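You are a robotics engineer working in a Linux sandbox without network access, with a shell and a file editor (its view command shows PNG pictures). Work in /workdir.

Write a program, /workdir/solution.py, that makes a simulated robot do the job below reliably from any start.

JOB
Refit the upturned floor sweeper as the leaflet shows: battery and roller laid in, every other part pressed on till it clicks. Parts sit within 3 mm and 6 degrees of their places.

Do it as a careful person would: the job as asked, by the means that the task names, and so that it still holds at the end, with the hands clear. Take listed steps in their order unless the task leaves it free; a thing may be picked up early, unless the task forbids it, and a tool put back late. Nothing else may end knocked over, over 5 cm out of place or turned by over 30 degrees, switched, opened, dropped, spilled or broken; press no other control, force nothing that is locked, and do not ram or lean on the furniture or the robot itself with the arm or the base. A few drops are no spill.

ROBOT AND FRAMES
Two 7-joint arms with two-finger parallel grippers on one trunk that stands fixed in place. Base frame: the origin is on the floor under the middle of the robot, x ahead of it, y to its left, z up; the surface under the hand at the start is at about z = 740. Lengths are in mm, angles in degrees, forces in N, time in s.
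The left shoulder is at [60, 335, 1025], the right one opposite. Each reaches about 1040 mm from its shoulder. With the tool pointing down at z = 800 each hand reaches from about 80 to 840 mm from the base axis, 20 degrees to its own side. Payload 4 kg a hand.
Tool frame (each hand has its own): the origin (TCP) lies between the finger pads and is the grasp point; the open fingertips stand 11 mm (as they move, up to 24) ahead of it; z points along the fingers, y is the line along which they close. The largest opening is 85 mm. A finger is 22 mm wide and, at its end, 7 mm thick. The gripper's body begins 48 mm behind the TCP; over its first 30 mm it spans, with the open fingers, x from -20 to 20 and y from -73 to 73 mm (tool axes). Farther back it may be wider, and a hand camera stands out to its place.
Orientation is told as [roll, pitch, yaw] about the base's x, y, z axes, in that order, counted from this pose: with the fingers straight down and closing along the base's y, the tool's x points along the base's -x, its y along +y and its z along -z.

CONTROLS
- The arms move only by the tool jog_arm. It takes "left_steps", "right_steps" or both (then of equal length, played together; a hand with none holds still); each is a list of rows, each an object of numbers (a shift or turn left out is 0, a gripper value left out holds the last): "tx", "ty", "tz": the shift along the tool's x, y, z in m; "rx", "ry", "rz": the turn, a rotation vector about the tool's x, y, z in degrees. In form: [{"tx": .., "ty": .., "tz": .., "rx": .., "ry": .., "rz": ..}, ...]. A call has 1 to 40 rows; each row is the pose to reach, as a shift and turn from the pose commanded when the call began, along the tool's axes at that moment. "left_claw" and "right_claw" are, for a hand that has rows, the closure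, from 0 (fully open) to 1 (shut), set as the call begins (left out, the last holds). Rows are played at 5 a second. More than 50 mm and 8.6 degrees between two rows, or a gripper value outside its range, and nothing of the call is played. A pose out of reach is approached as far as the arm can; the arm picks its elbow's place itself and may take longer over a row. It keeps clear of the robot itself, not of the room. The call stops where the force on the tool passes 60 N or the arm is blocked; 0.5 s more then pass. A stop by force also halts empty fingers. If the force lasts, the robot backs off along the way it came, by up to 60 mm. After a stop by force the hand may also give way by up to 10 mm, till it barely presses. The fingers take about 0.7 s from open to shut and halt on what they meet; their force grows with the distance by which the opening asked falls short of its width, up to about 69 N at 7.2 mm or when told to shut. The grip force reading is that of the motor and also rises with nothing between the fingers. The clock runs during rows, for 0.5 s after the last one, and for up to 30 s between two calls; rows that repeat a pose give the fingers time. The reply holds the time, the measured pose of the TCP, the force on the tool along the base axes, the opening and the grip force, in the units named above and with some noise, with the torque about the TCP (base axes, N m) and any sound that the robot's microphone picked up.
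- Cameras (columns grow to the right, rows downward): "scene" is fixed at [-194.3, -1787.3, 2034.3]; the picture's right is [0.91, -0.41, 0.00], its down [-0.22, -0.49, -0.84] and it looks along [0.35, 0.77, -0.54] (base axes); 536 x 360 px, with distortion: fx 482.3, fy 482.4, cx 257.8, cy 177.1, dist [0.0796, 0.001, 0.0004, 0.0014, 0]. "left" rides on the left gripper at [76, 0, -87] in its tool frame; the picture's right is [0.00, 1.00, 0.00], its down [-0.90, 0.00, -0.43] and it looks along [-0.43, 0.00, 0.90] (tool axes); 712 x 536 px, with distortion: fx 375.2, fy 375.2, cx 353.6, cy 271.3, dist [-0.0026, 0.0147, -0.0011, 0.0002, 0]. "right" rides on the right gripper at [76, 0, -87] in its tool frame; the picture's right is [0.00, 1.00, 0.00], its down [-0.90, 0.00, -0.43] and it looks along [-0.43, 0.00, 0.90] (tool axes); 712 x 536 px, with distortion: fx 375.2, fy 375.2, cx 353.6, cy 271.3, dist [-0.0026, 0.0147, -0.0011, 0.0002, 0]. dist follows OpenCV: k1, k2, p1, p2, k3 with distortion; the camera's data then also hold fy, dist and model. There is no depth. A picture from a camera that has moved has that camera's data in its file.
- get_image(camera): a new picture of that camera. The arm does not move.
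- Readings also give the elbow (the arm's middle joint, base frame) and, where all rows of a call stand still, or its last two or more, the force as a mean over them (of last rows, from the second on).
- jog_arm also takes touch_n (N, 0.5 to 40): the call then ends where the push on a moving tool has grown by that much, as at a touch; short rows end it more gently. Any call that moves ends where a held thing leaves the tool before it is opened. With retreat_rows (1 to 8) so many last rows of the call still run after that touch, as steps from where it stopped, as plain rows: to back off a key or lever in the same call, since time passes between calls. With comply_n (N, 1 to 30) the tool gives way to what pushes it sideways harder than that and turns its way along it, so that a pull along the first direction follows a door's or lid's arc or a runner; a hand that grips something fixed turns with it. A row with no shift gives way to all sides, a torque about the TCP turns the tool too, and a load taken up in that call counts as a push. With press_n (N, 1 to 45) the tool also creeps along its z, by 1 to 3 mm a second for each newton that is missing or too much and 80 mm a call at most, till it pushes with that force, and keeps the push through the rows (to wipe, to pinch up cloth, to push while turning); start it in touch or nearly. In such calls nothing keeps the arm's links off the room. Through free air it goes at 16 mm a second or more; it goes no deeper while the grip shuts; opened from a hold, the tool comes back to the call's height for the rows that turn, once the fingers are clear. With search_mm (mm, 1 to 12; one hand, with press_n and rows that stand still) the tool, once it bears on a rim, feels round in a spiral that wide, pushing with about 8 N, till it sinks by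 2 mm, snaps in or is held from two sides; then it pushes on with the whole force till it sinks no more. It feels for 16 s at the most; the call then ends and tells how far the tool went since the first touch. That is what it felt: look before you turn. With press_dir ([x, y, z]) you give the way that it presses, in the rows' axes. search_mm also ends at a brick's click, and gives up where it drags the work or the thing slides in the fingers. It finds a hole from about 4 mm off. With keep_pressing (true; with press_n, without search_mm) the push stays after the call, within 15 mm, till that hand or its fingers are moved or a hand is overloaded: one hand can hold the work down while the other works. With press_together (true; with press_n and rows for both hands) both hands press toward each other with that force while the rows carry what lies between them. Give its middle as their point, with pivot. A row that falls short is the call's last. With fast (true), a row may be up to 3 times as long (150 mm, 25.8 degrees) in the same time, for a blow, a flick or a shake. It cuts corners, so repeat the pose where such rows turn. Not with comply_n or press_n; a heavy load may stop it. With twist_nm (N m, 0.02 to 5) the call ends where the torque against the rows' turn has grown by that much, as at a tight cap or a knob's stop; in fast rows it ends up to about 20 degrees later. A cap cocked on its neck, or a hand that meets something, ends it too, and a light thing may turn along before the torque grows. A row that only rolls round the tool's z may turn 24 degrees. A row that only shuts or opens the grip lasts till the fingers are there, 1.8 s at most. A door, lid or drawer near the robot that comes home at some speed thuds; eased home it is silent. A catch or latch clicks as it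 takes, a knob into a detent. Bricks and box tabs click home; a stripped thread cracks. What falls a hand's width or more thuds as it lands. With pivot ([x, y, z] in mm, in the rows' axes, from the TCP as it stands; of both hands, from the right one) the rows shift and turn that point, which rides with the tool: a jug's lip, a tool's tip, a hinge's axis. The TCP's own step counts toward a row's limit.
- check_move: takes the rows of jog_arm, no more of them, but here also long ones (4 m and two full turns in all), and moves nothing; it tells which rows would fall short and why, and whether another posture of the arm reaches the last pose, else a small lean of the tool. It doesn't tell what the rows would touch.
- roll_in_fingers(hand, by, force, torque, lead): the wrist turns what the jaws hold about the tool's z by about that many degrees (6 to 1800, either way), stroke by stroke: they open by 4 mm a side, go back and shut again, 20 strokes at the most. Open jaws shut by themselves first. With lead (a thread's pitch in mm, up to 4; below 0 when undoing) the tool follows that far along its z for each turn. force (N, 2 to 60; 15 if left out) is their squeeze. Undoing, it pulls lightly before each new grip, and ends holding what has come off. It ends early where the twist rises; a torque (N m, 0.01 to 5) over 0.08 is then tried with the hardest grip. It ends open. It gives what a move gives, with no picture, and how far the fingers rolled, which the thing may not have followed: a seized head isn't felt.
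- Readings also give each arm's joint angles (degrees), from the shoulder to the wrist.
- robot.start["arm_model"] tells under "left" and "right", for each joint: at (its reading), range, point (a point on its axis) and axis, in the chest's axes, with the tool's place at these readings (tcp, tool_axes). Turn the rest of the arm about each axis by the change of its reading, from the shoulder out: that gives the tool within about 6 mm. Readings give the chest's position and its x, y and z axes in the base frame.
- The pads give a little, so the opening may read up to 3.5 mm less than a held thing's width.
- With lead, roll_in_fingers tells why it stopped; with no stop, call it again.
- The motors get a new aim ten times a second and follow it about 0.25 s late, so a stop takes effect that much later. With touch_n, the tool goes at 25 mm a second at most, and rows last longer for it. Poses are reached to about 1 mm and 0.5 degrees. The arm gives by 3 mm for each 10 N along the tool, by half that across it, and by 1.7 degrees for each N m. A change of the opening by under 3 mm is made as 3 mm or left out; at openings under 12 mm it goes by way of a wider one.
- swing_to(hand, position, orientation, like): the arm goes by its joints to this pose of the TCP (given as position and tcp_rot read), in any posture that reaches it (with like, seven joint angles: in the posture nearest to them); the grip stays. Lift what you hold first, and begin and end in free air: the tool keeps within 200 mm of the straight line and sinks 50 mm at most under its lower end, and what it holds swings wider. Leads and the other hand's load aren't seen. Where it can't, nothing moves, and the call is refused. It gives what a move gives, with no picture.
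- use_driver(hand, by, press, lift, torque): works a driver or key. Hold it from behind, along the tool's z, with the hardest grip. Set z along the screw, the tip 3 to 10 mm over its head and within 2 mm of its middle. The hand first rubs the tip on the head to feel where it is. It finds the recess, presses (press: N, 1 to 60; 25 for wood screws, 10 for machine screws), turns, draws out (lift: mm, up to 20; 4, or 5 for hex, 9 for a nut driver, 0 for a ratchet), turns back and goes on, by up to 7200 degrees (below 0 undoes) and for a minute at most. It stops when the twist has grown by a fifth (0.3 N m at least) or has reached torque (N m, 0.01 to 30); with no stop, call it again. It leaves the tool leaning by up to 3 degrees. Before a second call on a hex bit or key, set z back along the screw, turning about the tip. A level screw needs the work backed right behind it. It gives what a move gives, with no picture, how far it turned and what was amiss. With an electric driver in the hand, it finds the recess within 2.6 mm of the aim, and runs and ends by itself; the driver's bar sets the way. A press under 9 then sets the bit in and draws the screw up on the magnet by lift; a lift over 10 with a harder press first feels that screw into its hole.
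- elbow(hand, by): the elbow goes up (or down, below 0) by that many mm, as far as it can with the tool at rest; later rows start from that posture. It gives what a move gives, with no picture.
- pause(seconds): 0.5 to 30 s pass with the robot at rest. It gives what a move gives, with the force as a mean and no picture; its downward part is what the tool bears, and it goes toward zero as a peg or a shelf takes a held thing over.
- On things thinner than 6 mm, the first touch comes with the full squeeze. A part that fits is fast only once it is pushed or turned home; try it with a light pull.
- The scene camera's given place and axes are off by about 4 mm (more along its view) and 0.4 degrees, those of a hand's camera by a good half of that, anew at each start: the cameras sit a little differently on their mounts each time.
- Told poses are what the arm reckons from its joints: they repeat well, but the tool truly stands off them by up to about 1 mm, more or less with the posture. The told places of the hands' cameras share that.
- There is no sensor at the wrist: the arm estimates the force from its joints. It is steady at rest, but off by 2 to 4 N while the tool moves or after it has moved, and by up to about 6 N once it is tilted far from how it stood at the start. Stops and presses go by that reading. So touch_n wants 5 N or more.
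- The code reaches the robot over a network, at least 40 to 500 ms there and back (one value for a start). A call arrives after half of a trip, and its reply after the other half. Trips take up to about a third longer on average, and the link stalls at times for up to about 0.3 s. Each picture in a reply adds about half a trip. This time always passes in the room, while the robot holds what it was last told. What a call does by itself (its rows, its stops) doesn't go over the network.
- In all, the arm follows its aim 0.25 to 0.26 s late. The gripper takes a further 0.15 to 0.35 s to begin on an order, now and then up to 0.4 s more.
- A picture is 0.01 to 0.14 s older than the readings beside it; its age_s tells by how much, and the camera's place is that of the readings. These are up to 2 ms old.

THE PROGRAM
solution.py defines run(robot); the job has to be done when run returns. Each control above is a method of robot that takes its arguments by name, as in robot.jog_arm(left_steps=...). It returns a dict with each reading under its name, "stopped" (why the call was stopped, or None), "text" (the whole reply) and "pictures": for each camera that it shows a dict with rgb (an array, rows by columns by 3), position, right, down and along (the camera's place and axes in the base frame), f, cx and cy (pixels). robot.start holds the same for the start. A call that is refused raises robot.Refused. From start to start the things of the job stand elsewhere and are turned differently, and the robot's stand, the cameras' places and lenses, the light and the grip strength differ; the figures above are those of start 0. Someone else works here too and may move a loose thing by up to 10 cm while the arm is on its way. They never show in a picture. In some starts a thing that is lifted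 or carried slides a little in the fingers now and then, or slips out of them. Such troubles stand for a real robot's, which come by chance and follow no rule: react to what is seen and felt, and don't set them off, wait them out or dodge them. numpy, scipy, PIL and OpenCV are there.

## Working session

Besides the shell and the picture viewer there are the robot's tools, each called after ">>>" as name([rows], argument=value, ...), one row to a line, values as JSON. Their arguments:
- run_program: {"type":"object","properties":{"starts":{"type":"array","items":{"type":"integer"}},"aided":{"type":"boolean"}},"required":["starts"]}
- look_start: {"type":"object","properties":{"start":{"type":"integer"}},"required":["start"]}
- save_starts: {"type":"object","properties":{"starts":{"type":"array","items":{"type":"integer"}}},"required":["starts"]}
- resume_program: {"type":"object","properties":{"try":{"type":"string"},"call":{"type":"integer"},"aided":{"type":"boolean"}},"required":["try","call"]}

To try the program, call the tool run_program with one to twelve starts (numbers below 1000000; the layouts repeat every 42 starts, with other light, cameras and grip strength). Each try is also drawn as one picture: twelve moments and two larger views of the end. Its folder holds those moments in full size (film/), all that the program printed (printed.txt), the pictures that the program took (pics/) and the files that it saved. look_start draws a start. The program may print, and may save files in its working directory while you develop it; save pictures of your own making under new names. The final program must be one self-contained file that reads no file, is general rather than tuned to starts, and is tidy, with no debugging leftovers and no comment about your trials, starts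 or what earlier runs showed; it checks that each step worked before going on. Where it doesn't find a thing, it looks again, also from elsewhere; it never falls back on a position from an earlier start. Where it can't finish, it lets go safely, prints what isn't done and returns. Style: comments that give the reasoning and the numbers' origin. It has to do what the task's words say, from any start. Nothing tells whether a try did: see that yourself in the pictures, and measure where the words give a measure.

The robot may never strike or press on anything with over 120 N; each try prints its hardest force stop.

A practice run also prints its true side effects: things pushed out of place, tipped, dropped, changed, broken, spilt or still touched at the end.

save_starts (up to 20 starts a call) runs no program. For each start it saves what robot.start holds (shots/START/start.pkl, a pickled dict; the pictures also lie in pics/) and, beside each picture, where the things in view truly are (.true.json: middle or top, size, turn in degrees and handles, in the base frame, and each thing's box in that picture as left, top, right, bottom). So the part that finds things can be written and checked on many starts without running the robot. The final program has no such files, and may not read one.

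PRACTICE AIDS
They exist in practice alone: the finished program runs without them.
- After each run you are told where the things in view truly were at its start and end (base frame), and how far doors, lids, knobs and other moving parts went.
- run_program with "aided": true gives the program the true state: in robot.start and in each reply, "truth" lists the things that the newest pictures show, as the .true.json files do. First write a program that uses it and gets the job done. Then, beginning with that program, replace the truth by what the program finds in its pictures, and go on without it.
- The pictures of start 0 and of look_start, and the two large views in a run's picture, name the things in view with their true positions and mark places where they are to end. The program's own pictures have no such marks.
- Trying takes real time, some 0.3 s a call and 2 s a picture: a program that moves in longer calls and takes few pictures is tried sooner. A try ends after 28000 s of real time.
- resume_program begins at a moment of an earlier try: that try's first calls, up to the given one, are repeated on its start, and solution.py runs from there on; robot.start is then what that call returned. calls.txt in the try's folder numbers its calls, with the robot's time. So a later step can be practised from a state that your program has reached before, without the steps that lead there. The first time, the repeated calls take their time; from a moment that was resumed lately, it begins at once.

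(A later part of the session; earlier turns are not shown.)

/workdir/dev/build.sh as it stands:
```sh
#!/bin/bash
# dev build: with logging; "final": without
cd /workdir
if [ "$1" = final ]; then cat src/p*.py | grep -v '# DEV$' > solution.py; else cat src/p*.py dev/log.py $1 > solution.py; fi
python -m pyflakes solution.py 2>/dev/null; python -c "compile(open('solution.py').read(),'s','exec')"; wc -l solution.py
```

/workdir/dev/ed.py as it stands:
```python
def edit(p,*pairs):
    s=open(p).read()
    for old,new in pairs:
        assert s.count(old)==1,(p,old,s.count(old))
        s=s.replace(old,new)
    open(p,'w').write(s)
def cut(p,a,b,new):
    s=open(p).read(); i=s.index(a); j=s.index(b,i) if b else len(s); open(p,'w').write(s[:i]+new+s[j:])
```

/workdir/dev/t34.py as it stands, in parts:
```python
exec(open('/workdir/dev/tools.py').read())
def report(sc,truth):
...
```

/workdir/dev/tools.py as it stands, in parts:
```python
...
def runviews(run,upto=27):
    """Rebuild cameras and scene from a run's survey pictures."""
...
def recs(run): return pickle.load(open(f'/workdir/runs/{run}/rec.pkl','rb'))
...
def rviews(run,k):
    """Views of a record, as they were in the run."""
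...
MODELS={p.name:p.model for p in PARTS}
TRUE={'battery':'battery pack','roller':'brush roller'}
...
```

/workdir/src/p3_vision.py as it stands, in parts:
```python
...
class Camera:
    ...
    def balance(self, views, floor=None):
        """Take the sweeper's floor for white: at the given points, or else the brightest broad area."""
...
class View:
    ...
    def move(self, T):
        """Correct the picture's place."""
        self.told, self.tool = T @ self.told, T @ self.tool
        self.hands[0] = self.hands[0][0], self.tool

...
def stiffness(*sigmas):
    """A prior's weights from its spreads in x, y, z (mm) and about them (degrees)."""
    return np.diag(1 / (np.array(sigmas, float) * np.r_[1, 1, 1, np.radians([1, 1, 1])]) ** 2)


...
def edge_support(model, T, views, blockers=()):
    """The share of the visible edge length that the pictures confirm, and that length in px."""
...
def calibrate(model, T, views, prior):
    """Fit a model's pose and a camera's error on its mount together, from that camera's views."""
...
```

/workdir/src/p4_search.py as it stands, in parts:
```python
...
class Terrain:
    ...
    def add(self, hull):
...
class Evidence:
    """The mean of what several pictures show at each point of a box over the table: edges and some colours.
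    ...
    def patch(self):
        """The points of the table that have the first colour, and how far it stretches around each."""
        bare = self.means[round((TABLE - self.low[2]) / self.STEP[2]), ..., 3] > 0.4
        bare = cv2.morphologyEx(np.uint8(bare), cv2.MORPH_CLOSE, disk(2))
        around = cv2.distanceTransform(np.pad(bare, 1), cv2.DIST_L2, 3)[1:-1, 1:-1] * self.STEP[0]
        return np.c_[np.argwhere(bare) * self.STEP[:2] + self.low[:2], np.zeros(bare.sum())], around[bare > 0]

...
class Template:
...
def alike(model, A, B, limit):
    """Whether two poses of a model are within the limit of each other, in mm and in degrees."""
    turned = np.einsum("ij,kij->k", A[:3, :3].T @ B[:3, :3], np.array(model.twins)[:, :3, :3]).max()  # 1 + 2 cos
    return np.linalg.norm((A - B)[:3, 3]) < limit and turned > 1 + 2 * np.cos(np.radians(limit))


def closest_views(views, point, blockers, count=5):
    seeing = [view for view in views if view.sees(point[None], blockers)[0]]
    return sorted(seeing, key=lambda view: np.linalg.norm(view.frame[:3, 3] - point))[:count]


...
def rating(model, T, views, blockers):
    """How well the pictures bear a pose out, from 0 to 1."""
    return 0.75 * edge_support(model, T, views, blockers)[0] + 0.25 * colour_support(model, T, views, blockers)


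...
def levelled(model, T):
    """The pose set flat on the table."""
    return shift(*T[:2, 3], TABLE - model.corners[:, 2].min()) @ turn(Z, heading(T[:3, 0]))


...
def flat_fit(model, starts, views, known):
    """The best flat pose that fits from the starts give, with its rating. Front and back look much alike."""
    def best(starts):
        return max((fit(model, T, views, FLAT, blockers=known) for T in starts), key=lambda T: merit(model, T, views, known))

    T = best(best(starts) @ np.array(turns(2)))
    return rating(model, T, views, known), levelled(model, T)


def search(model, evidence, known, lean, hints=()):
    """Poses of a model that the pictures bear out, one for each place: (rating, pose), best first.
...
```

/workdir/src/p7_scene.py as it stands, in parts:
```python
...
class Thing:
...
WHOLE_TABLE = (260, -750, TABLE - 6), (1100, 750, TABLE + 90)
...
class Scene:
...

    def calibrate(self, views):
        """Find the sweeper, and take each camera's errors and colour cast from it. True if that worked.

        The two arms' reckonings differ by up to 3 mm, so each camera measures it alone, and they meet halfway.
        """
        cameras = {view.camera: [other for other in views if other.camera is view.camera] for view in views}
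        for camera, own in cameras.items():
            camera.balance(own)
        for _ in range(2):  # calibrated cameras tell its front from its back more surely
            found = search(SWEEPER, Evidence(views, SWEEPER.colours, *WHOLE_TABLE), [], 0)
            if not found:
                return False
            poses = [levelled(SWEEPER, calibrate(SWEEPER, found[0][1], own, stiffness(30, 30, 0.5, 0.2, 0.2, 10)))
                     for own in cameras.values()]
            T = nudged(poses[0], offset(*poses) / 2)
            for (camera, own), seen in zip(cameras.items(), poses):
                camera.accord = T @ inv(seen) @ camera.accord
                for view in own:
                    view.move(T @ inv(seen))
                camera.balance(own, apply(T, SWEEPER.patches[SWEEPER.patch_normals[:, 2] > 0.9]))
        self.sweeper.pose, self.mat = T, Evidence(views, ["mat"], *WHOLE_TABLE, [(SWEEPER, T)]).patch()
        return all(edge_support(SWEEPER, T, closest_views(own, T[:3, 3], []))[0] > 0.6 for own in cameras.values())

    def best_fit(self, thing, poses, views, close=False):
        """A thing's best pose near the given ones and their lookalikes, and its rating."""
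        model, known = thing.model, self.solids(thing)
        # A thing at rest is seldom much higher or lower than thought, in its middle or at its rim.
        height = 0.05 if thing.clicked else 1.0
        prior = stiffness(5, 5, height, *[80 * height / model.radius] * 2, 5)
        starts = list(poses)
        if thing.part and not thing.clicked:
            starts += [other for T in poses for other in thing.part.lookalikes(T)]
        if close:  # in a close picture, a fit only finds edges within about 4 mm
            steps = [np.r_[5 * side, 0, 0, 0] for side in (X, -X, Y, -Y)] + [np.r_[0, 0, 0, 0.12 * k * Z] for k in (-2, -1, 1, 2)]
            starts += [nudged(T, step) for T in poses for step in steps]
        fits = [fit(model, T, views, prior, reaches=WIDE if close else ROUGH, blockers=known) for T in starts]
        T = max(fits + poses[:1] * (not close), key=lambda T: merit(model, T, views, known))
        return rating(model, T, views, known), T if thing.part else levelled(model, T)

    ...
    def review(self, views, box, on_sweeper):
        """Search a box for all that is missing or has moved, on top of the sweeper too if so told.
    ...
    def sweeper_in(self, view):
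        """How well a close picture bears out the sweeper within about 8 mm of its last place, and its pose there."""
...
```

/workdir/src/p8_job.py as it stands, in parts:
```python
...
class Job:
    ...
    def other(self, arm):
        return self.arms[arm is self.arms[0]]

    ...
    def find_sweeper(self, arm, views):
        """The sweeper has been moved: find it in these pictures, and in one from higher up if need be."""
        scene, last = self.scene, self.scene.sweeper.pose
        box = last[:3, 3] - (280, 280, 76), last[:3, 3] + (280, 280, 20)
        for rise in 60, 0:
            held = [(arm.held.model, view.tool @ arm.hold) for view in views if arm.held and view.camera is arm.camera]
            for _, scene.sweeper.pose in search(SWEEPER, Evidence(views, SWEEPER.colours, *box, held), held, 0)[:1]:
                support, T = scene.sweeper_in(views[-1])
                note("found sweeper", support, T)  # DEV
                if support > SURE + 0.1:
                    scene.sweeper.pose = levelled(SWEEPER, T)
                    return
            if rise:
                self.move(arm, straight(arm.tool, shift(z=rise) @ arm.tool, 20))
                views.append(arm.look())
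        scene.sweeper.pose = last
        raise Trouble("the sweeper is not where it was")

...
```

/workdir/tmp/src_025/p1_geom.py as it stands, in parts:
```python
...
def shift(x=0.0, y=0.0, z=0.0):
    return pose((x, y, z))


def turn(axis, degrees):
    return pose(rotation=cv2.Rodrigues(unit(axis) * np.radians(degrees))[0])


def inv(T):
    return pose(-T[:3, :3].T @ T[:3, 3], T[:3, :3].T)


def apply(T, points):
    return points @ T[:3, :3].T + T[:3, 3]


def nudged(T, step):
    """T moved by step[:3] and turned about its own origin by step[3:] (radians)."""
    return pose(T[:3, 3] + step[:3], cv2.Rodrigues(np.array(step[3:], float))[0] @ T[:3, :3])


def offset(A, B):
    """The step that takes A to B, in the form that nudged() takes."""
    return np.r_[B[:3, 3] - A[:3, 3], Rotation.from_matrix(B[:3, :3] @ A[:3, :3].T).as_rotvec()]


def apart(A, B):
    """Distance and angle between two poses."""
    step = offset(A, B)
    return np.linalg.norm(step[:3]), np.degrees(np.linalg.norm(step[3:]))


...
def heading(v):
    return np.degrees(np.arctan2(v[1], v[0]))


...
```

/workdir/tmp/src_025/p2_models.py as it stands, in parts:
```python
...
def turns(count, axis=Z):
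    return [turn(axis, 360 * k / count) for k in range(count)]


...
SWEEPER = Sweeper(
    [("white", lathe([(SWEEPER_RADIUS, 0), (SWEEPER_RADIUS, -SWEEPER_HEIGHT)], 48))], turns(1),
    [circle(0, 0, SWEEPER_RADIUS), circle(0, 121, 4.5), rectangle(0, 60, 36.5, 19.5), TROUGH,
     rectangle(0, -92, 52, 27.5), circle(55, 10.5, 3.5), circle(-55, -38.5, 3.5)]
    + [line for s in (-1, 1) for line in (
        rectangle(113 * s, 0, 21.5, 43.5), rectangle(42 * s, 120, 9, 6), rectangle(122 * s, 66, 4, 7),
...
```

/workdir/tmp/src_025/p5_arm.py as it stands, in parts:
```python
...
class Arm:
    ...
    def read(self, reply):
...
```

```bash
cd /workdir && cat > tmp/e.py <<'E'
exec(open('dev/ed.py').read())
edit('src/p8_job.py',('''            for _, scene.sweeper.pose in search(SWEEPER, Evidence(views, SWEEPER.colours, *box, held), held, 0)[:1]:
''','''            for _, guess in search(SWEEPER, Evidence(views, SWEEPER.colours, *box, held), held, 0)[:1]:
                scene.sweeper.pose = guess
'''))
E
python tmp/e.py; cat dev/t34.py; cat > dev/t51.py <<'E'
# calibration + first review on recorded surveys
exec(open('/workdir/dev/tools.py').read())
import os
NOTES=[]
def note(*a): NOTES.append(a)
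for run in sys.argv[1:]:
    t0=time.time(); V,sc,tr,sv=runviews(run); T0=sc.sweeper.pose; t1=time.time()
    cams=list(dict.fromkeys(v.camera for v in sv))
    sup=[round(float(edge_support(SWEEPER,T0,closest_views([v for v in sv if v.camera is c],T0[:3,3],[]))[0]),2) for c in cams]
    NOTES.clear(); sc.review(sv,WHOLE_TABLE,False)
    rs=[round(float(n[2]),2) for n in NOTES if n[0]=='found' and n[1] and len(n)>2]
    truth=[x for n in tr if n<27 for x in (tr[n] or [])]
    errs=[]
    for th in sc.parts:
        if th.pose is None: errs.append(None); continue
        c=[np.linalg.norm(np.array(x['centre'][:2])-apply(th.pose,th.model.middle)[:2]) for x in truth if x['name']==TRUE.get(th.part.name,th.part.name) or x['name'].startswith(th.part.name+' ')]
        errs.append(round(float(min(c))) if c else '?')
    print(run[4:],sup,(cams[0].accord@T0-T0)[:2,3].round(1),'min',min(rs),'n',len(rs),errs,round(t1-t0),round(time.time()-t1),flush=True)
E
R=($(ls runs | grep -E '^02[45]_')); (OMP_NUM_THREADS=1 timeout 560 python dev/t51.py ${R[@]:0:12} > tmp/o1.txt 2>&1 &  OMP_NUM_THREADS=1 timeout 560 python dev/t51.py ${R[@]:12:12} > tmp/o2.txt 2>&1; wait); cat tmp/o1.txt tmp/o2.txt
```

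```text
exec(open('/workdir/dev/tools.py').read())
def report(sc,truth):
    out=[]
    for th in sc.things:
        if th.pose is None: out.append(('MISSING '+(th.part.name if th.part else 'fixed'))); continue
        if not th.part: continue
        m=th.model; c=apply(th.pose,(m.corners.min(0)+m.corners.max(0))/2)
        ts=[t for t in truth if t['name']==TRUE.get(th.part.name,th.part.name)]
        t=min(ts,key=lambda t:np.linalg.norm(t['centre']-c)); e=np.linalg.norm(t['centre']-c); tl=angle(th.pose[:3,2],Z)
        if m is BRUSH: e=abs(np.linalg.norm((t['centre']-th.pose[:3,3])[:2])-11)
        te=min(abs(tl-t['tilt']),abs(180-tl-t['tilt']) if m is ROLLER else 999)
        if e>2.5 or te>4: out.append(f"{th.part.name} {e:.1f}mm tilt {tl:.0f}/{t['tilt']}")
    return out
for run in sys.argv[1:]:
    if run.isdigit():
        V,truth,cams=survey(int(run)); sc=Scene(); sc.calibrate(V)
    else:
        VV,sc,tr,V=runviews(run); truth=[t for n in tr if n<27 for t in tr[n] or []]
    t=time.time(); sc.review(V,WHOLE_TABLE,False); print(run,report(sc,truth),round(time.time()-t),flush=True)
start87 [0.83, 0.84] [ 0.8 -0.7] min 0.65 n 9 [1, 1, 2, 1, 1, 0, 1, 10, 11] 14 33
start88 [0.86, 0.86] [-0.2  0. ] min 0.74 n 9 [0, 1, 0, 1, 1, 0, 1, 11, 11] 13 30
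start89 [0.85, 0.83] [0.5 0.2] min 0.73 n 9 [0, 1, 1, 0, 1, 1, 1, 11, 11] 12 31
start90 [0.84, 0.87] [ 0.4 -0.6] min 0.7 n 9 [0, 0, 1, 0, 0, 1, 1, 11, 11] 12 34
start91 [0.86, 0.84] [-0.3 -0.7] min 0.74 n 9 [2, 1, 1, 1, 1, 1, 1, 11, 10] 14 32
start92 [0.8, 0.84] [-0.1 -0.1] min 0.71 n 9 [0, 1, 0, 1, 1, 1, 0, 10, 10] 11 31
start93 [0.83, 0.85] [ 0.2 -0.4] min 0.66 n 9 [0, 0, 1, 1, 1, 1, 1, 11, 11] 12 33
start94 [0.83, 0.88] [-0.2 -0.3] min 0.75 n 9 [1, 1, 1, 1, 1, 1, 1, 11, 11] 12 30
start95 [0.83, 0.86] [0.3 0.2] min 0.7 n 9 [1, 1, 0, 1, 1, 1, 1, 11, 11] 12 31
start96 [0.79, 0.84] [-0.3 -0.3] min 0.66 n 9 [1, 1, 1, 0, 0, 1, 1, 10, 10] 9 35
start97 [0.84, 0.86] [-0.1  0.3] min 0.63 n 9 [1, 1, 1, 0, 1, 0, 1, 9, 10] 12 33
start98 [0.82, 0.87] [0.1 0.2] min 0.63 n 9 [1, 1, 1, 14, 1, 1, 1, 11, 11] 11 31
start100 [0.85, 0.87] [0.5 0.2] min 0.72 n 9 [1, 1, 1, 1, 1, 1, 1, 11, 11] 13 30
start101 [0.81, 0.87] [ 0.5 -0.2] min 0.66 n 9 [0, 1, 0, 1, 0, 0, 1, 11, 11] 12 31
start102 [0.82, 0.84] [ 0.8 -1. ] min 0.65 n 9 [1, 1, 1, 1, 0, 1, 1, 11, 12] 10 41
start103 [0.83, 0.87] [-0.3 -0.3] min 0.68 n 9 [1, 1, 1, 1, 1, 1, 1, 12, 11] 13 41
start104 [0.85, 0.85] [-0.  0.] min 0.66 n 9 [0, 1, 1, 1, 1, 1, 0, 11, 11] 13 38
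start105 [0.7, 0.84] [-0.2 -0.6] min 0.67 n 9 [1, 2, 1, 0, 1, 1, 1, 11, 11] 11 34
start106 [0.84, 0.83] [ 0.3 -0.3] min 0.73 n 9 [1, 0, 1, 1, 1, 0, 0, 11, 11] 12 29
start107 [0.84, 0.87] [0.  0.2] min 0.62 n 9 [1, 1, 1, 0, 1, 1, 1, 11, 10] 12 30
start108 [0.82, 0.87] [-0.  -0.5] min 0.58 n 10 [1, 1, 0, 1, 0, 0, 0, 10, 11] 10 34
start109 [0.86, 0.86] [ 0.1 -0.3] min 0.61 n 10 [1, 1, 1, 1, 0, 1, 0, 10, 10] 11 37
start110 [0.84, 0.86] [0.1 0.5] min 0.72 n 9 [1, 1, 0, 1, 1, 1, 1, 10, 10] 10 29
start99 [0.35, 0.34] [0.4 0.4] min 0.69 n 9 [0, 1, 2, 1, 0, 1, 0, 11, 11] 11 34
```

```bash
cd /workdir && cat > dev/t52.py <<'E'
# repeat the sweeper's search with uncalibrated cameras
exec(open('/workdir/dev/tools.py').read())
Scene_cal=Scene.calibrate
Scene.calibrate=lambda s,v:None
for run in sys.argv[2:]:
    V,sc,tr,sv=runviews(run)
    t=[x for n in tr for x in (tr[n] or []) if 'sweeper' in x['name']][0]
    cams=list(dict.fromkeys(v.camera for v in sv))
    for c in cams: c.balance([v for v in sv if v.camera is c])
    ev=Evidence(sv,SWEEPER.colours,*WHOLE_TABLE); out=[]
    for _ in range(int(sys.argv[1])):
        f=search(SWEEPER,ev,[],0)
        out.append((round(float(f[0][0]),2),*(f[0][1][:2,3]-t['centre'][:2]).round().astype(int).tolist(),round(heading(f[0][1][:3,0]))))
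    print(run[4:],out,flush=True)
E
(OMP_NUM_THREADS=1 timeout 560 python dev/t52.py 12 025_start99 024_start88 > tmp/o1.txt 2>&1 &  OMP_NUM_THREADS=1 timeout 560 python dev/t52.py 12 025_start105 025_start109 > tmp/o2.txt 2>&1; wait); cat tmp/o1.txt tmp/o2.txt
```

```text
start99 [(0.43, -1, 3, -91), (0.43, -1, 3, -91), (0.43, -1, 3, -91), (0.44, -1, 3, -90), (0.36, 1, 2, -93), (0.43, -1, 2, -91), (0.44, -1, 3, -90), (0.44, -1, 3, -90), (0.44, -1, 3, -90), (0.43, -1, 3, -91), (0.43, -1, 2, -91), (0.44, -1, 3, -91)]
start88 [(0.44, -1, 0, -92), (0.44, -1, 0, -92), (0.44, -1, 0, -92), (0.44, -1, 0, -92), (0.44, -1, 0, -92), (0.44, -1, 0, -92), (0.44, -1, 0, -92), (0.44, -1, 0, -92), (0.44, -1, 0, -92), (0.44, -1, 0, -92), (0.44, -1, 0, -92), (0.44, -1, 0, -92)]
start105 [(0.57, -1, -1, -84), (0.56, -1, -1, -84), (0.56, -1, -1, -84), (0.56, -1, -1, -84), (0.56, -1, -1, -84), (0.56, -1, -1, -84), (0.56, -1, -1, -84), (0.56, -1, -1, -84), (0.56, -1, -1, -84), (0.56, -1, -1, -84), (0.56, -1, -1, -84), (0.56, -1, -1, -84)]
start109 [(0.63, 1, -1, -90), (0.63, 1, -1, -90), (0.63, 1, -1, -90), (0.63, 1, -1, -90), (0.63, 1, -1, -90), (0.63, 1, -1, -90), (0.63, 1, -1, -90), (0.62, 1, -1, -90), (0.63, 1, -1, -90), (0.63, 1, -1, -90), (0.63, 1, -1, -90), (0.63, 1, -1, -90)]
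```

```bash
cd /workdir && cat > dev/t53.py <<'E'
# basin of the calibration
exec(open('/workdir/dev/tools.py').read())
Scene.calibrate=lambda s,v:None
P=stiffness(30, 30, 0.5, 0.2, 0.2, 10); R0=ROUGH
for run in sys.argv[1:]:
    V,sc,tr,sv=runviews(run)
    cams=list(dict.fromkeys(v.camera for v in sv))
    for c in cams: c.balance([v for v in sv if v.camera is c])
    T0=search(SWEEPER,Evidence(sv,SWEEPER.colours,*WHOLE_TABLE),[],0)[0][1]
    for c in cams:
        own=[v for v in sv if v.camera is c]
        for ROUGH in (R0,(14,11,9,9,7,7)+R0[2:]):
            out=[];t0=time.time()
            for yaw,x in ((0,0),(2,0),(-2,0),(4,0),(-4,0),(0,5),(0,-5),(180,0)):
                c.error=np.eye(4); T=calibrate(SWEEPER,T0@turn(Z,yaw)@shift(x),own,P)
                out.append(round(float(edge_support(SWEEPER,T,own)[0]),2))
            print(run[4:],len(ROUGH),out,round((time.time()-t0)/8,1),flush=True)
        ROUGH=R0; c.error=np.eye(4)
E
(OMP_NUM_THREADS=1 timeout 560 python dev/t53.py 025_start99 024_start88 025_start102 > tmp/o1.txt 2>&1 &  OMP_NUM_THREADS=1 timeout 560 python dev/t53.py 025_start105 025_start109 024_start96 > tmp/o2.txt 2>&1; wait); cat tmp/o1.txt tmp/o2.txt
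```

```text
start99 7 [0.82, 0.82, 0.82, 0.82, 0.82, 0.82, 0.82, 0.45] 0.3
start99 11 [0.82, 0.82, 0.82, 0.82, 0.82, 0.82, 0.82, 0.45] 0.4
start99 7 [0.88, 0.88, 0.88, 0.88, 0.88, 0.88, 0.88, 0.46] 0.3
start99 11 [0.88, 0.88, 0.88, 0.88, 0.88, 0.88, 0.88, 0.46] 0.4
start88 7 [0.87, 0.87, 0.87, 0.87, 0.87, 0.87, 0.87, 0.46] 0.3
start88 11 [0.87, 0.87, 0.87, 0.87, 0.87, 0.87, 0.87, 0.46] 0.4
start88 7 [0.86, 0.86, 0.86, 0.86, 0.86, 0.86, 0.86, 0.44] 0.3
start88 11 [0.86, 0.86, 0.86, 0.86, 0.86, 0.86, 0.86, 0.44] 0.4
start102 7 [0.84, 0.84, 0.84, 0.84, 0.84, 0.84, 0.84, 0.5] 0.2
start102 11 [0.84, 0.84, 0.84, 0.84, 0.84, 0.84, 0.84, 0.5] 0.3
start102 7 [0.84, 0.84, 0.84, 0.84, 0.84, 0.84, 0.84, 0.42] 0.3
start102 11 [0.84, 0.84, 0.84, 0.84, 0.84, 0.84, 0.84, 0.42] 0.4
start105 7 [0.74, 0.74, 0.74, 0.74, 0.74, 0.74, 0.74, 0.48] 0.2
start105 11 [0.74, 0.74, 0.74, 0.74, 0.74, 0.74, 0.74, 0.48] 0.3
start105 7 [0.84, 0.84, 0.84, 0.84, 0.84, 0.84, 0.84, 0.45] 0.3
start105 11 [0.84, 0.84, 0.84, 0.84, 0.84, 0.84, 0.84, 0.45] 0.4
start109 7 [0.86, 0.86, 0.86, 0.86, 0.86, 0.86, 0.86, 0.47] 0.3
start109 11 [0.86, 0.86, 0.86, 0.86, 0.86, 0.86, 0.86, 0.47] 0.4
start109 7 [0.86, 0.86, 0.86, 0.86, 0.86, 0.86, 0.86, 0.45] 0.3
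start109 11 [0.86, 0.86, 0.86, 0.86, 0.86, 0.86, 0.86, 0.45] 0.4
start96 7 [0.8, 0.8, 0.8, 0.8, 0.8, 0.8, 0.8, 0.43] 0.3
start96 11 [0.8, 0.8, 0.8, 0.8, 0.8, 0.8, 0.8, 0.43] 0.4
start96 7 [0.83, 0.83, 0.83, 0.83, 0.83, 0.83, 0.83, 0.44] 0.3
start96 11 [0.83, 0.83, 0.83, 0.83, 0.83, 0.83, 0.83, 0.44] 0.4
```

```bash
cd /workdir && cat > tmp/e.py <<'E'
exec(open('dev/ed.py').read())
cut('src/p7_scene.py','    def calibrate(self, views):','    def best_fit(','''    def calibrate(self, views):
        """Find the sweeper, and take each camera's errors and colour cast from it. True if that worked.

        The two arms' reckonings differ by up to 3 mm, so each camera measures it alone, and they meet halfway.
        """
        cameras = {view.camera: [other for other in views if other.camera is view.camera] for view in views}
        for camera, own in cameras.items():
            camera.balance(own)
        evidence = Evidence(views, SWEEPER.colours, *WHOLE_TABLE)
        # The search is random, and can mistake a round thing's yaw. Then only the rim fits, half of all edges.
        for _, guess in (found for _ in range(4) for found in search(SWEEPER, evidence, [], 0)[:1]):
            poses = [levelled(SWEEPER, calibrate(SWEEPER, guess, own, stiffness(30, 30, 0.5, 0.2, 0.2, 10))) for own in cameras.values()]
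            if np.mean([edge_support(SWEEPER, T, own)[0] for T, own in zip(poses, cameras.values())]) > 0.6:
                break
        else:
            return False
        T = nudged(poses[0], offset(*poses) / 2)
        for (camera, own), seen in zip(cameras.items(), poses):
            camera.accord = T @ inv(seen) @ camera.accord
            for view in own:
                view.move(T @ inv(seen))
            camera.balance(own, apply(T, SWEEPER.patches[SWEEPER.patch_normals[:, 2] > 0.9]))
        self.sweeper.pose, self.mat = T, Evidence(views, ["mat"], *WHOLE_TABLE, [(SWEEPER, T)]).patch()
        return True

''')
E
python tmp/e.py; cat > dev/t54.py <<'E'
# how many searches the calibration needs
exec(open('/workdir/dev/tools.py').read())
Cal=Scene.calibrate; Scene.calibrate=lambda s,v:None
S0=search; N=[0]
def search(*a,**k): N[0]+=1; return S0(*a,**k)
for run in sys.argv[1:]:
    V,sc,tr,sv=runviews(run); told=[(v.told,v.tool) for v in sv]; out=[]
    for rep in range(3):
        for v,(a,b) in zip(sv,told): v.told,v.tool=a,b; v.camera.error=np.eye(4); v.camera.accord=np.eye(4)
        N[0]=0; ok=Cal(sc,sv); out.append((N[0],round(float(edge_support(SWEEPER,sc.sweeper.pose,sv)[0]),2)) if ok else 'FAIL')
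    print(run[9:],*out,end='; ',flush=True)
E
R=($(ls runs | grep -E '^02[345]_')); (OMP_NUM_THREADS=1 timeout 570 python dev/t54.py ${R[@]:0:17} > tmp/o1.txt 2>&1 &  OMP_NUM_THREADS=1 timeout 570 python dev/t54.py ${R[@]:17:17} > tmp/o2.txt 2>&1; wait); cat tmp/o1.txt tmp/o2.txt
```

```text
62 (1, 0.83) (1, 0.83) (1, 0.83); 65 (1, 0.87) (1, 0.87) (1, 0.87); 66 (1, 0.84) (1, 0.84) (1, 0.84); 67 (1, 0.83) (1, 0.83) (1, 0.83); 68 (1, 0.86) (1, 0.86) (1, 0.86); 70 (1, 0.84) (1, 0.84) (1, 0.84); 73 (1, 0.82) (1, 0.82) (1, 0.82); 84 (1, 0.86) (1, 0.86) (1, 0.86); 85 (1, 0.84) (1, 0.84) (1, 0.84); 86 (1, 0.83) (1, 0.83) (1, 0.83); 87 (1, 0.85) (1, 0.85) (1, 0.85); 88 (1, 0.86) (1, 0.86) (1, 0.86); 89 (1, 0.85) (1, 0.85) (1, 0.85); 90 (1, 0.86) (1, 0.86) (1, 0.86); 91 (1, 0.85) (1, 0.85) (1, 0.85); 92 (1, 0.81) (1, 0.81) (1, 0.81); 93 (1, 0.84) (1, 0.84) (1, 0.84); 94 (1, 0.86) (1, 0.86) (1, 0.86); 95 (1, 0.85) (1, 0.85) (1, 0.85); 96 (1, 0.82) (1, 0.82) (1, 0.82); 97 (1, 0.86) (1, 0.86) (1, 0.86); 98 (1, 0.84) (1, 0.84) (1, 0.84); 100 (1, 0.86) (1, 0.86) (1, 0.86); 101 (1, 0.85) (1, 0.85) (1, 0.85); 102 (1, 0.84) (1, 0.84) (1, 0.84); 103 (1, 0.86) (1, 0.86) (1, 0.86); 104 (1, 0.85) (1, 0.85) (1, 0.85); 105 (1, 0.8) (1, 0.8) (1, 0.8); 106 (1, 0.84) (1, 0.84) (1, 0.84); 107 (1, 0.85) (1, 0.85) (1, 0.85); 108 (1, 0.85) (1, 0.85) (1, 0.85); 109 (1, 0.86) (1, 0.86) (1, 0.86); 110 (1, 0.85) (1, 0.85) (1, 0.85); 99 (1, 0.85) (1, 0.85) (1, 0.85); 
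```

```bash
cd /workdir && cat > dev/t55.py <<'E'
# recovery of a displaced sweeper from one close picture
exec(open('/workdir/dev/tools.py').read())
rng=np.random.default_rng(1)
for run in sys.argv[1:]:
    V,sc,tr,sv=runviews(run); T0=sc.sweeper.pose; out=[]; seen=set(); seats={}
    for kind,n,k in recs(run):
        if kind=='inspect':
            seats[(k['name'],tuple((inv(T0)@k['expected'])[:2,3].round(-2)))]=inv(T0)@k['expected']
        if kind=='held' and (k['name'],len(seats)) not in seen:
            seen.add((k['name'],len(seats)))
            v=V[k['views'][0]['n']]; model=MODELS[k['name']]
            sc.things=[sc.sweeper,Thing(model,pose=k['T'])]+[Thing(MODELS[a[0]],pose=T0,seat=s) for a,s in seats.items()]
            sc.sweeper.pose=T0; s0,Tt=sc.sweeper_in(v)
            a=rng.uniform(0,6.3); sc.sweeper.pose=shift(7*np.cos(a),7*np.sin(a))@T0@turn(Z,rng.uniform(-2,2)); s1,T1=sc.sweeper_in(v)
            held=[(model,k['T'])]; last=T0[:3,3]+(40,-30,0)
            f=search(SWEEPER,Evidence([v],SWEEPER.colours,last-(280,280,76),last+(280,280,20),held),held,0)[:1]
            sc.sweeper.pose=f[0][1]; s2,T2=sc.sweeper_in(v)
            out.append(f"{s0:.2f}/{s1:.2f}{'!'*(apart(T1,Tt)[0]>2)}/{s2:.2f}{'!'*(max(apart(T2,Tt))>2)}")
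    print(run[9:],*out,flush=True)
E
sed -i "s/'!'\*(apart(T1,Tt)\[0\]>2)/'!'*int(apart(T1,Tt)[0]>2)/; s/'!'\*(max(apart(T2,Tt))>2)/'!'*int(max(apart(T2,Tt))>2)/" dev/t55.py
(OMP_NUM_THREADS=1 timeout 570 python dev/t55.py 025_start102 025_start105 025_start99 025_start100 > tmp/o1.txt 2>&1 &  OMP_NUM_THREADS=1 timeout 570 python dev/t55.py 024_start96 024_start92 025_start108 024_start87 > tmp/o2.txt 2>&1; wait); cat tmp/o1.txt tmp/o2.txt
```

```text
Traceback (most recent call last):
  File "/workdir/dev/t55.py", line 17, in <module>
    sc.sweeper.pose=f[0][1]; s2,T2=sc.sweeper_in(v)
                    ~^^^
IndexError: list index out of range
Traceback (most recent call last):
  File "/workdir/dev/t55.py", line 17, in <module>
    sc.sweeper.pose=f[0][1]; s2,T2=sc.sweeper_in(v)
                    ~^^^
IndexError: list index out of range
```

```bash
cd /workdir && sed -i 's/Evidence(views, SWEEPER.colours, \*box, held), held, 0)/Evidence(views, SWEEPER.colours, *box, held), [], 0)/' src/p8_job.py && sed -i 's/,held),held,0)/,held),[],0)/' dev/t55.py
(OMP_NUM_THREADS=1 timeout 570 python dev/t55.py 025_start102 025_start105 025_start99 025_start100 > tmp/o1.txt 2>&1 &  OMP_NUM_THREADS=1 timeout 570 python dev/t55.py 024_start96 024_start92 025_start108 024_start87 > tmp/o2.txt 2>&1; wait); cat tmp/o1.txt tmp/o2.txt
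```

```text
102 0.82/0.82/0.14! 0.78/0.78/0.11! 0.77/0.77/0.14!
105 0.82/0.82/0.07! 0.76/0.76/0.17! 0.77/0.77/0.77 0.77/0.45!/0.33! 0.70/0.71/0.33! 0.85/0.83/0.15! 0.81/0.78/0.19! 0.78/0.79/0.14! 0.81/0.49!/0.15!
99 0.85/0.85/0.42! 0.78/0.78/0.18! 0.79/0.75/0.11! 0.80/0.78/0.31! 0.82/0.81/0.82 0.74/0.74/0.21! 0.81/0.69/0.11! 0.80/0.65/0.26! 0.81/0.82/0.12!
100 0.85/0.85/0.34! 0.79/0.79/0.09! 0.74/0.74/0.09! 0.72/0.44!/0.72 0.81/0.77/0.81 0.81/0.65/0.19! 0.87/0.87/0.23! 0.81/0.80/0.41! 0.80/0.37!/0.22!
96 0.84/0.84/0.84 0.76/0.76/0.10! 0.75/0.75/0.75 0.80/0.45!/0.80 0.76/0.68/0.34! 0.79/0.79/0.31! 0.83/0.83/0.08! 0.84/0.83/0.35! 0.77/0.75/0.35!
92 0.82/0.82/0.82 0.81/0.81/0.81 0.75/0.72/0.20! 0.80/0.77/0.75 0.79/0.70/0.14! 0.78/0.75/0.23! 0.83/0.76/0.10! 0.83/0.75/0.07! 0.80/0.71/0.12!
108 0.84/0.84/0.31! 0.78/0.78/0.24! 0.77/0.77/0.08! 0.82/0.81/0.22! 0.80/0.80/0.40! 0.80/0.77/0.80 0.80/0.41/0.16! 0.81/0.74/0.34! 0.83/0.84/0.20!
87 0.85/0.85/0.08! 0.78/0.78/0.09! 0.73/0.33!/0.73 0.82/0.82/0.08! 0.85/0.84/0.14! 0.79/0.63/0.17! 0.86/0.85/0.15! 0.84/0.81/0.17! 0.79/0.74/0.15!
```

```bash
cd /workdir && grep -h -c 'found sweeper' runs/0{18,19,2}*/log.txt | sort | uniq -c; cat runs/02[2345]*/log.txt | grep '^# sweeper' | sed 's/.*> \[//; s/\]//; s/,//' | sort -n | tail -8 | tr '\n' ';'; echo; cat runs/0{18,19,2}*/log.txt | grep TROUBLE | sed 's/.*TROUBLE //' | sed -E 's/the (battery cover|battery|roller guard|roller|drive unit|ball castor|side brush)/X/' | sort | uniq -c | sort -rn | cut -c1-110 | head -12
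cat > dev/t56.py <<'E'
# sweeper search from one survey picture, and from the helper's picture
exec(open('/workdir/dev/tools.py').read())
for run in sys.argv[1:]:
    V,sc,tr,sv=runviews(run); T0=sc.sweeper.pose; last=T0[:3,3]+(40,-30,0); sc.things=[sc.sweeper]
    def go(vs):
        f=search(SWEEPER,Evidence(vs,SWEEPER.colours,last-(280,280,76),last+(280,280,20)),[],0)[:1]
        return f"{f[0][0]:.2f}"+'!'*int(max(apart(f[0][1],T0))>3) if f else 'none'
    cl=closest_views(sv,T0[:3,3],[]); hs=[]; seen=set()
    for kind,n,k in recs(run):
        if kind=='held' and k['name'] not in seen and len(k['views'])>1: seen.add(k['name']); hs.append(rviews(run,k))
    print(run[9:],'one',*[go([v]) for v in cl],'two',*[go(cl[i:i+2]) for i in range(4)],'helper',*[go(h[1:]) for h in hs],'both',*[go(h) for h in hs],flush=True)
E
(OMP_NUM_THREADS=1 timeout 570 python dev/t56.py  025_start105 025_start99 025_start100 > tmp/o1.txt 2>&1 &  OMP_NUM_THREADS=1 timeout 570 python dev/t56.py 024_start96 024_start92 025_start108 > tmp/o2.txt 2>&1; wait); cat tmp/o1.txt tmp/o2.txt
```

```text
     61 0
      2 1
      1 2
3.7 0.2;3.8 0.9;4.1 1.0;4.3 0.9;4.7 0.9;4.8 0.3;4.8 0.3;5.1 1.0;
     19 the right arm did not get through: None
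     17 the left arm did not get through: None
     13 no grip leads X to its seat
     13 X slipped out of the fingers
     11 no grip leads to its seat
     11 X is not where it was
      4 X lies otherwise than planned
      2 the sweeper has been moved
      2 the fingers met something on their way to X
      1 the sweeper is not where it was
      1 the fingers did not close on X as planned
      1 X does not sit in the fingers as thought
105 one 0.83 0.82 0.76 0.85 0.84 two 0.82 0.79 0.80 0.84 helper 0.75 0.72 0.18! 0.20! 0.51 0.33! 0.54 both 0.75 0.71 0.18! 0.43 0.38! 0.19! 0.30!
99 one 0.83 0.85 0.84 0.85 0.82 two 0.84 0.84 0.84 0.84 helper 0.78 0.71 0.40! 0.63 0.52 0.53 0.53 both 0.77 0.70 0.33! 0.61 0.31! 0.49 0.28!
100 one 0.86 0.86 0.83 0.83 0.85 two 0.86 0.85 0.84 0.84 helper 0.78 0.69 0.66 0.35! 0.53 0.53 0.32! both 0.76 0.68 0.58 0.22! 0.48 0.58 0.25!
96 one 0.83 0.82 0.81 0.78 0.80 two 0.82 0.81 0.80 0.79 helper 0.74 0.35! 0.65 0.61 0.57 0.59 0.52 both 0.74 0.67 0.60 0.58 0.49 0.60 0.51
92 one 0.82 0.81 0.81 0.87 0.27! two 0.81 0.81 0.84 0.83 helper 0.32! 0.73 0.63 0.33! 0.56 0.28! 0.53 both 0.73 0.71 0.16! 0.57 0.33! 0.56 0.50
108 one 0.83 0.84 0.85 0.82 0.84 two 0.84 0.85 0.84 0.83 helper 0.78 0.70 0.65 0.61 0.54 0.19! 0.52! both 0.76 0.68 0.59 0.30! 0.47 0.17! 0.49!
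```

```bash
cd /workdir && cat > tmp/e.py <<'E'
exec(open('dev/ed.py').read())
edit('src/p4_search.py',('''give, with its rating. Front and back look much alike."""''','''give, with its rating."""'''),
('''    T = best(best(starts) @ np.array(turns(2)))
''','''    T = best(starts)
    if model is SWEEPER:  # being round, it fits half well in any yaw; a fit finds the right one from 4 degrees off
        T = best(T @ np.array(turns(48)))
'''))
E
python tmp/e.py; sed -i "s/'one',\*\[go(\[v\]) for v in cl\],'two',\*\[go(cl\[i:i+2\]) for i in range(4)\],/'own',*[go(h[:1]) for h in hs],/" dev/t56.py
time (OMP_NUM_THREADS=1 timeout 570 python dev/t56.py  025_start105 025_start99 025_start100 > tmp/o1.txt 2>&1 &  OMP_NUM_THREADS=1 timeout 570 python dev/t56.py 024_start96 024_start92 025_start108 > tmp/o2.txt 2>&1; wait); cat tmp/o1.txt tmp/o2.txt
```

```text
105 own 0.18! 0.25! 0.21! 0.55 0.47 0.22! 0.09! helper 0.75 0.72 0.25! 0.21! 0.51 0.20! 0.54 both 0.75 0.71 0.61 0.57 0.50 0.21! 0.50!
99 own 0.75 0.68 0.56 0.57 0.23! 0.31! 0.18! helper 0.78 0.71 0.70 0.63 0.23! 0.53 0.30! both 0.77 0.70 0.63 0.61 0.50 0.49 0.51
100 own 0.73 0.23! 0.52 0.52 0.25! 0.15! 0.24! helper 0.78 0.69 0.66 0.20! 0.53 0.34 0.29! both 0.76 0.68 0.58 0.56 0.44 0.21! 0.51
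96 own 0.72 0.24! 0.19! 0.55 0.41 0.16! 0.16! helper 0.74 0.68 0.65 0.61 0.57 0.59 0.52 both 0.74 0.67 0.60 0.58 0.35 0.60 0.51
92 own 0.73 0.21! 0.24! 0.26! 0.26! 0.17! 0.18! helper 0.73 0.73 0.63 0.60 0.41! 0.38! 0.53 both 0.73 0.71 0.56 0.57 0.51 0.57 0.50
108 own 0.72 0.34! 0.56 0.24! 0.21! 0.24! 0.24! helper 0.78 0.70 0.65 0.17! 0.54 0.16! 0.52! both 0.76 0.68 0.59 0.23! 0.47 0.27! 0.49!
real	4m8.256s
user	8m4.056s
sys	0m3.133s
```

```bash
cd /workdir && cat > tmp/e.py <<'E'
exec(open('dev/ed.py').read())
edit('src/p8_job.py',('''and in one from higher up if need be."""''','''and in more from higher up if need be."""'''),
('for rise in 60, 0:','for rise in 60, 60, 0:'))
E
python tmp/e.py; cat > dev/x_sweeper.py <<'E'


# experiment: the believed sweeper pose is displaced, as if it had been moved
_line_up = Job.line_up; _done = set(); _rng = np.random.default_rng(5)
def _lu(self, arm, place):
    if id(arm.held) not in _done:
        _done.add(id(arm.held)); a = _rng.uniform(0, 6.3); r = _rng.uniform(15, 100)
        note("FAKE", r)
        self.scene.sweeper.pose = shift(r * np.cos(a), r * np.sin(a)) @ self.scene.sweeper.pose @ turn(Z, _rng.uniform(-20, 20))
    return _line_up(self, arm, place)
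Job.line_up = _lu
E
dev/build.sh dev/x_sweeper.py
```

```text
1952 solution.py
```

>>> run_program(starts=[102,111], aided=true)

```text
start 102: the program ran to its end; ended at 1668 s after 480 calls; force stops 0; side effects: none; picture: runs/026_start102/film.png
truly, at the start (base frame, mm): floor sweeper middle [615.0, -85.0, 775.0], turned -90.0 degrees; battery pack middle [683.0, 175.0, 776.0], turned -90.0 degrees; brush roller middle [481.0, 270.0, 775.0], turned -116.0 degrees; battery cover middle [692.0, -335.0, 761.0], turned -88.0 degrees; roller guard middle [553.0, -442.0, 759.0], turned 2.0 degrees; drive unit middle [462.0, 121.0, 779.0], turned -90.0 degrees; side brush middle [591.0, 175.0, 759.0], turned -90.0 degrees; drive unit middle [462.0, -331.0, 779.0], turned -138.0 degrees; side brush middle [601.0, -338.0, 759.0], turned -88.0 degrees; ball castor middle [797.0, 268.0, 757.0], turned 119.0 degrees; roller board middle [580.0, 210.0, 749.0], turned -90.0 degrees; guard board middle [591.0, -378.0, 749.0], turned -88.0 degrees
truly, at the end (base frame, mm): floor sweeper middle [603.0, -120.0, 775.0], turned -93.0 degrees; brush roller middle [589.0, -120.0, 802.0], turned -93.0 degrees; battery cover middle [663.0, -123.0, 814.0], turned -93.0 degrees; roller guard middle [589.0, -119.0, 812.0], turned 87.0 degrees; drive unit middle [608.0, -7.0, 806.0], turned 88.0 degrees; side brush middle [591.0, 175.0, 759.0], turned -90.0 degrees; drive unit middle [597.0, -233.0, 806.0], turned -93.0 degrees; side brush middle [601.0, -338.0, 759.0], turned -88.0 degrees; ball castor middle [854.0, 180.0, 757.0], turned -47.0 degrees; guard board middle [591.0, -378.0, 749.0], turned -88.0 degrees
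Not done: the ball castor would not go into its place. Still to be fitted: ball castor, side brush, side brush.

start 111: the program ran to its end; ended at 822 s after 361 calls; force stops 0; side effects: none; picture: runs/026_start111/film.png
truly, at the start (base frame, mm): floor sweeper middle [546.0, -17.0, 775.0], turned -88.0 degrees; battery pack middle [613.0, 233.0, 776.0], turned -88.0 degrees; brush roller middle [544.0, 377.0, 772.0], turned -84.0 degrees; battery cover middle [631.0, -278.0, 761.0], turned -87.0 degrees; roller guard middle [494.0, -386.0, 759.0], turned 3.0 degrees; drive unit middle [375.0, 378.0, 774.0], turned 92.0 degrees; side brush middle [520.0, 229.0, 759.0], turned -88.0 degrees; drive unit middle [424.0, -288.0, 788.0], turned 3.0 degrees; side brush middle [539.0, -282.0, 759.0], turned -87.0 degrees; ball castor middle [606.0, 330.0, 763.0], turned -88.0 degrees; roller board middle [508.0, 264.0, 749.0], turned -88.0 degrees; guard board middle [531.0, -322.0, 749.0], turned -87.0 degrees
truly, at the end (base frame, mm): floor sweeper middle [604.0, -43.0, 775.0], turned -98.0 degrees; brush roller middle [590.0, -40.0, 802.0], turned -98.0 degrees; battery cover middle [664.0, -51.0, 814.0], turned -98.0 degrees; roller guard middle [591.0, -41.0, 812.0], turned 82.0 degrees; drive unit middle [620.0, 69.0, 806.0], turned -98.0 degrees; side brush middle [715.0, 32.0, 812.0], turned -98.0 degrees; drive unit middle [589.0, -155.0, 806.0], turned -98.0 degrees; side brush middle [689.0, -146.0, 812.0], turned -99.0 degrees; ball castor middle [724.0, -60.0, 815.0], turned -48.0 degrees; roller board middle [500.0, 319.0, 749.0], turned -80.0 degrees; guard board middle [531.0, -322.0, 749.0], turned -87.0 degrees
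truly, parts that move: pizza box right front ear turns from 90 (shut) to 0 (open) degrees: -0 at the start, -0 to -0 on the way, -0 at the end
```

```bash
cd /workdir && for r in 026_start111 026_start102; do echo == $r; grep -E '^# (route|TROUBLE|FAKE|found sw)|STOP' runs/$r/log.txt | cut -c1-150 | sed -E 's/ r=.*STOP/ STOP/; s/^(# route [a-z ]+) .*/\1/' | head -64; done
```

```text
== 026_start111
# route battery left
# FAKE 83.67
# found sweeper 0.82 <[542.4, -25.9, 810.1] [-0.1, 0.1, -89.1]>
# route battery cover right
# FAKE 19.58
# found sweeper 0.84 <[543.1, -26.6, 809.8] [0.0, 0.0, -89.1]>
79 jog_arm r steps=6 touch_n=8 t=201.1 p=[602.3, -24.0, 847.5] STOP stopp
# route roller left
# FAKE 18.85
# found sweeper 0.84 <[542.2, -25.9, 810.1] [-0.1, 0.1, -89.0]>
# route roller guard right
# FAKE 70.45
# found sweeper 0.84 <[542.9, -26.4, 809.9] [-0.1, -0.0, -89.1]>
136 jog_arm r steps=6 touch_n=8 t=328.5 p=[552.6, -81.4, 844.4] STOP sto
# route drive unit right
# FAKE 97.81
# found sweeper 0.81 <[543.0, -26.6, 809.8] [-0.1, -0.1, -89.1]>
159 jog_arm r steps=14 touch_n=8 t=380.1 p=[543.7, -138.4, 841.1] STOP s
170 jog_arm r steps=6 touch_n=8 t=398.5 p=[544.5, -138.5, 860.5] STOP sto
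# route drive unit left
# route drive unit left
# FAKE 48.35
192 jog_arm l steps=25 t=448.5 p=[728.7, 301.8, 828.0] STOP stopped in 
# TROUBLE the drive unit slipped out of the fingers
# route drive unit left
# found sweeper 0.86 <[542.1, -25.7, 809.9] [-0.1, 0.1, -89.1]>
220 jog_arm l steps=15 touch_n=8 t=532.1 p=[530.1, 86.6, 841.9] STOP 
230 jog_arm l steps=6 touch_n=8 t=549.5 p=[541.4, 86.4, 861.2] STOP stop
# route ball castor left
# FAKE 20.17
# found sweeper 0.33 <[920.2, -23.3, 810.2] [-0.0, -0.0, -118.1]>
# found sweeper 0.84 <[543.1, -26.5, 810.7] [-0.1, 0.2, -89.2]>
253 jog_arm l steps=8 touch_n=8 t=606.7 p=[666.1, -19.3, 850.6] STOP
269 jog_arm l steps=6 touch_n=8 t=631.3 p=[659.3, -24.6, 858.7] STOP st
# route side brush right
# FAKE 89.77
# found sweeper 0.23 <[536.5, 81.0, 810.6] [1.0, 0.3, 96.0]>
# found sweeper 0.84 <[565.5, 77.9, 809.6] [-0.1, 0.0, -84.4]>
307 jog_arm r steps=6 touch_n=8 t=709.0 p=[662.3, -3.3, 847.2] STOP stop
# route side brush left
# TROUBLE the side brush is not where it was
# route side brush left
# FAKE 88.96
# found sweeper 0.77 <[604.1, -42.6, 809.1] [-0.2, -0.1, -97.9]>
355 jog_arm l steps=6 touch_n=8 t=810.2 p=[699.8, 33.1, 849.8] STOP st
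== 026_start102
# route battery left
# FAKE 83.67
# TROUBLE the left arm did not get through: None
# route battery left
# found sweeper 0.83 <[601.9, -121.1, 810.1] [-0.1, -0.0, -92.8]>
# route battery cover right
# FAKE 19.58
# found sweeper 0.79 <[601.6, -119.0, 809.1] [-0.1, 0.0, -92.7]>
101 jog_arm r steps=6 touch_n=8 t=306.5 p=[663.4, -124.2, 848.4] STOP st
# route roller left
# FAKE 18.85
113 jog_arm l steps=17 t=336.9 p=[499.9, 188.8, 848.5] STOP stopped in row
# TROUBLE the roller slipped out of the fingers
# route roller left
# found sweeper 0.84 <[601.8, -121.3, 809.8] [-0.1, -0.0, -92.7]>
# route roller guard right
# FAKE 70.45
# found sweeper 0.81 <[601.3, -118.8, 809.3] [-0.2, 0.0, -92.6]>
176 jog_arm r steps=6 touch_n=8 t=493.9 p=[568.5, -64.4, 845.2] STOP s
# route drive unit left
189 jog_arm l steps=7 touch_n=8 t=531.3 p=[769.1, 384.0, 791.4] STOP s
# route drive unit left
# TROUBLE the drive unit lies otherwise than planned
# route drive unit left
# FAKE 97.81
# found sweeper 0.26 <[573.2, -113.0, 816.3] [-0.3, -0.3, 88.1]>
# found sweeper 0.76 <[600.8, -119.0, 809.8] [-0.1, 0.1, -92.6]>
222 jog_arm l steps=6 touch_n=8 t=630.2 p=[607.4, -6.9, 860.2] STOP stop
# route drive unit right
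235 jog_arm r steps=7 touch_n=8 t=667.7 p=[871.7, -424.1, 797.1] r=[-0.3, 60.5, 119.5] F=[-1.7, -0.4, -0.9] w=60.5 j=[24, 84, 47, 39, 17, 50, -93] STO
# route drive unit right
# FAKE 48.35
# found sweeper 0.39 <[601.9, -125.4, 808.2] [0.6, -1.4, 86.8]>
# found sweeper 0.88 <[602.3, -121.0, 810.7] [-0.3, 0.0, -92.8]>
268 jog_arm r steps=6 touch_n=8 t=770.1 p=[597.8, -234.2, 861.2] STOP st
# route ball castor left
281 jog_arm l steps=6 touch_n=8 t=811.0 p=[673.9, 418.6, 770.5] STOP 
# route ball castor left
# FAKE 20.17
# found sweeper 0.00 <[999.0, -183.5, 810.0] [0.0, 0.0, -143.3]>
# found sweeper 0.00 <[978.2, -194.4, 810.0] [0.0, 0.0, -98.2]>
# found sweeper 0.29 <[969.9, -126.7, 810.0] [-0.0, -0.0, -98.5]>
# TROUBLE the sweeper is not where it was
300 jog_arm l steps=23 t=873.4 p=[685.5, 272.2, 839.2] STOP stopped in row 
# TROUBLE the ball castor slipped out of the fingers
# route ball castor left
# found sweeper 0.36 <[965.0, -121.4, 810.4] [-0.1, -0.1, -156.7]>
# found sweeper 0.00 <[976.7, -167.4, 810.0] [0.0, 0.0, -114.0]>
# found sweeper 0.27 <[921.0, -127.0, 810.5] [-0.1, -0.0, -95.8]>
# TROUBLE the sweeper is not where it was
# route ball castor left
# TROUBLE the ball castor is not where it was
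# route ball castor left
# found sweeper 0.36 <[967.4, -148.2, 810.0] [-0.0, 0.0, -94.9]>
# found sweeper 0.37 <[963.8, -168.6, 810.0] [-0.0, 0.0, -104.9]>
# found sweeper 0.39 <[964.6, -168.6, 810.0] [0.0, 0.0, -100.2]>
# TROUBLE the sweeper is not where it was
358 jog_arm l steps=23 t=1087.6 p=[683.3, 259.1, 839.2] STOP stopped 
# TROUBLE the ball castor slipped out of the fingers
# TROUBLE no grip leads the ball castor to its seat
# TROUBLE no grip leads the ball castor to its seat
# TROUBLE no grip leads the ball castor to its seat
# TROUBLE no grip leads the ball castor to its seat
# TROUBLE no grip leads the ball castor to its seat
```

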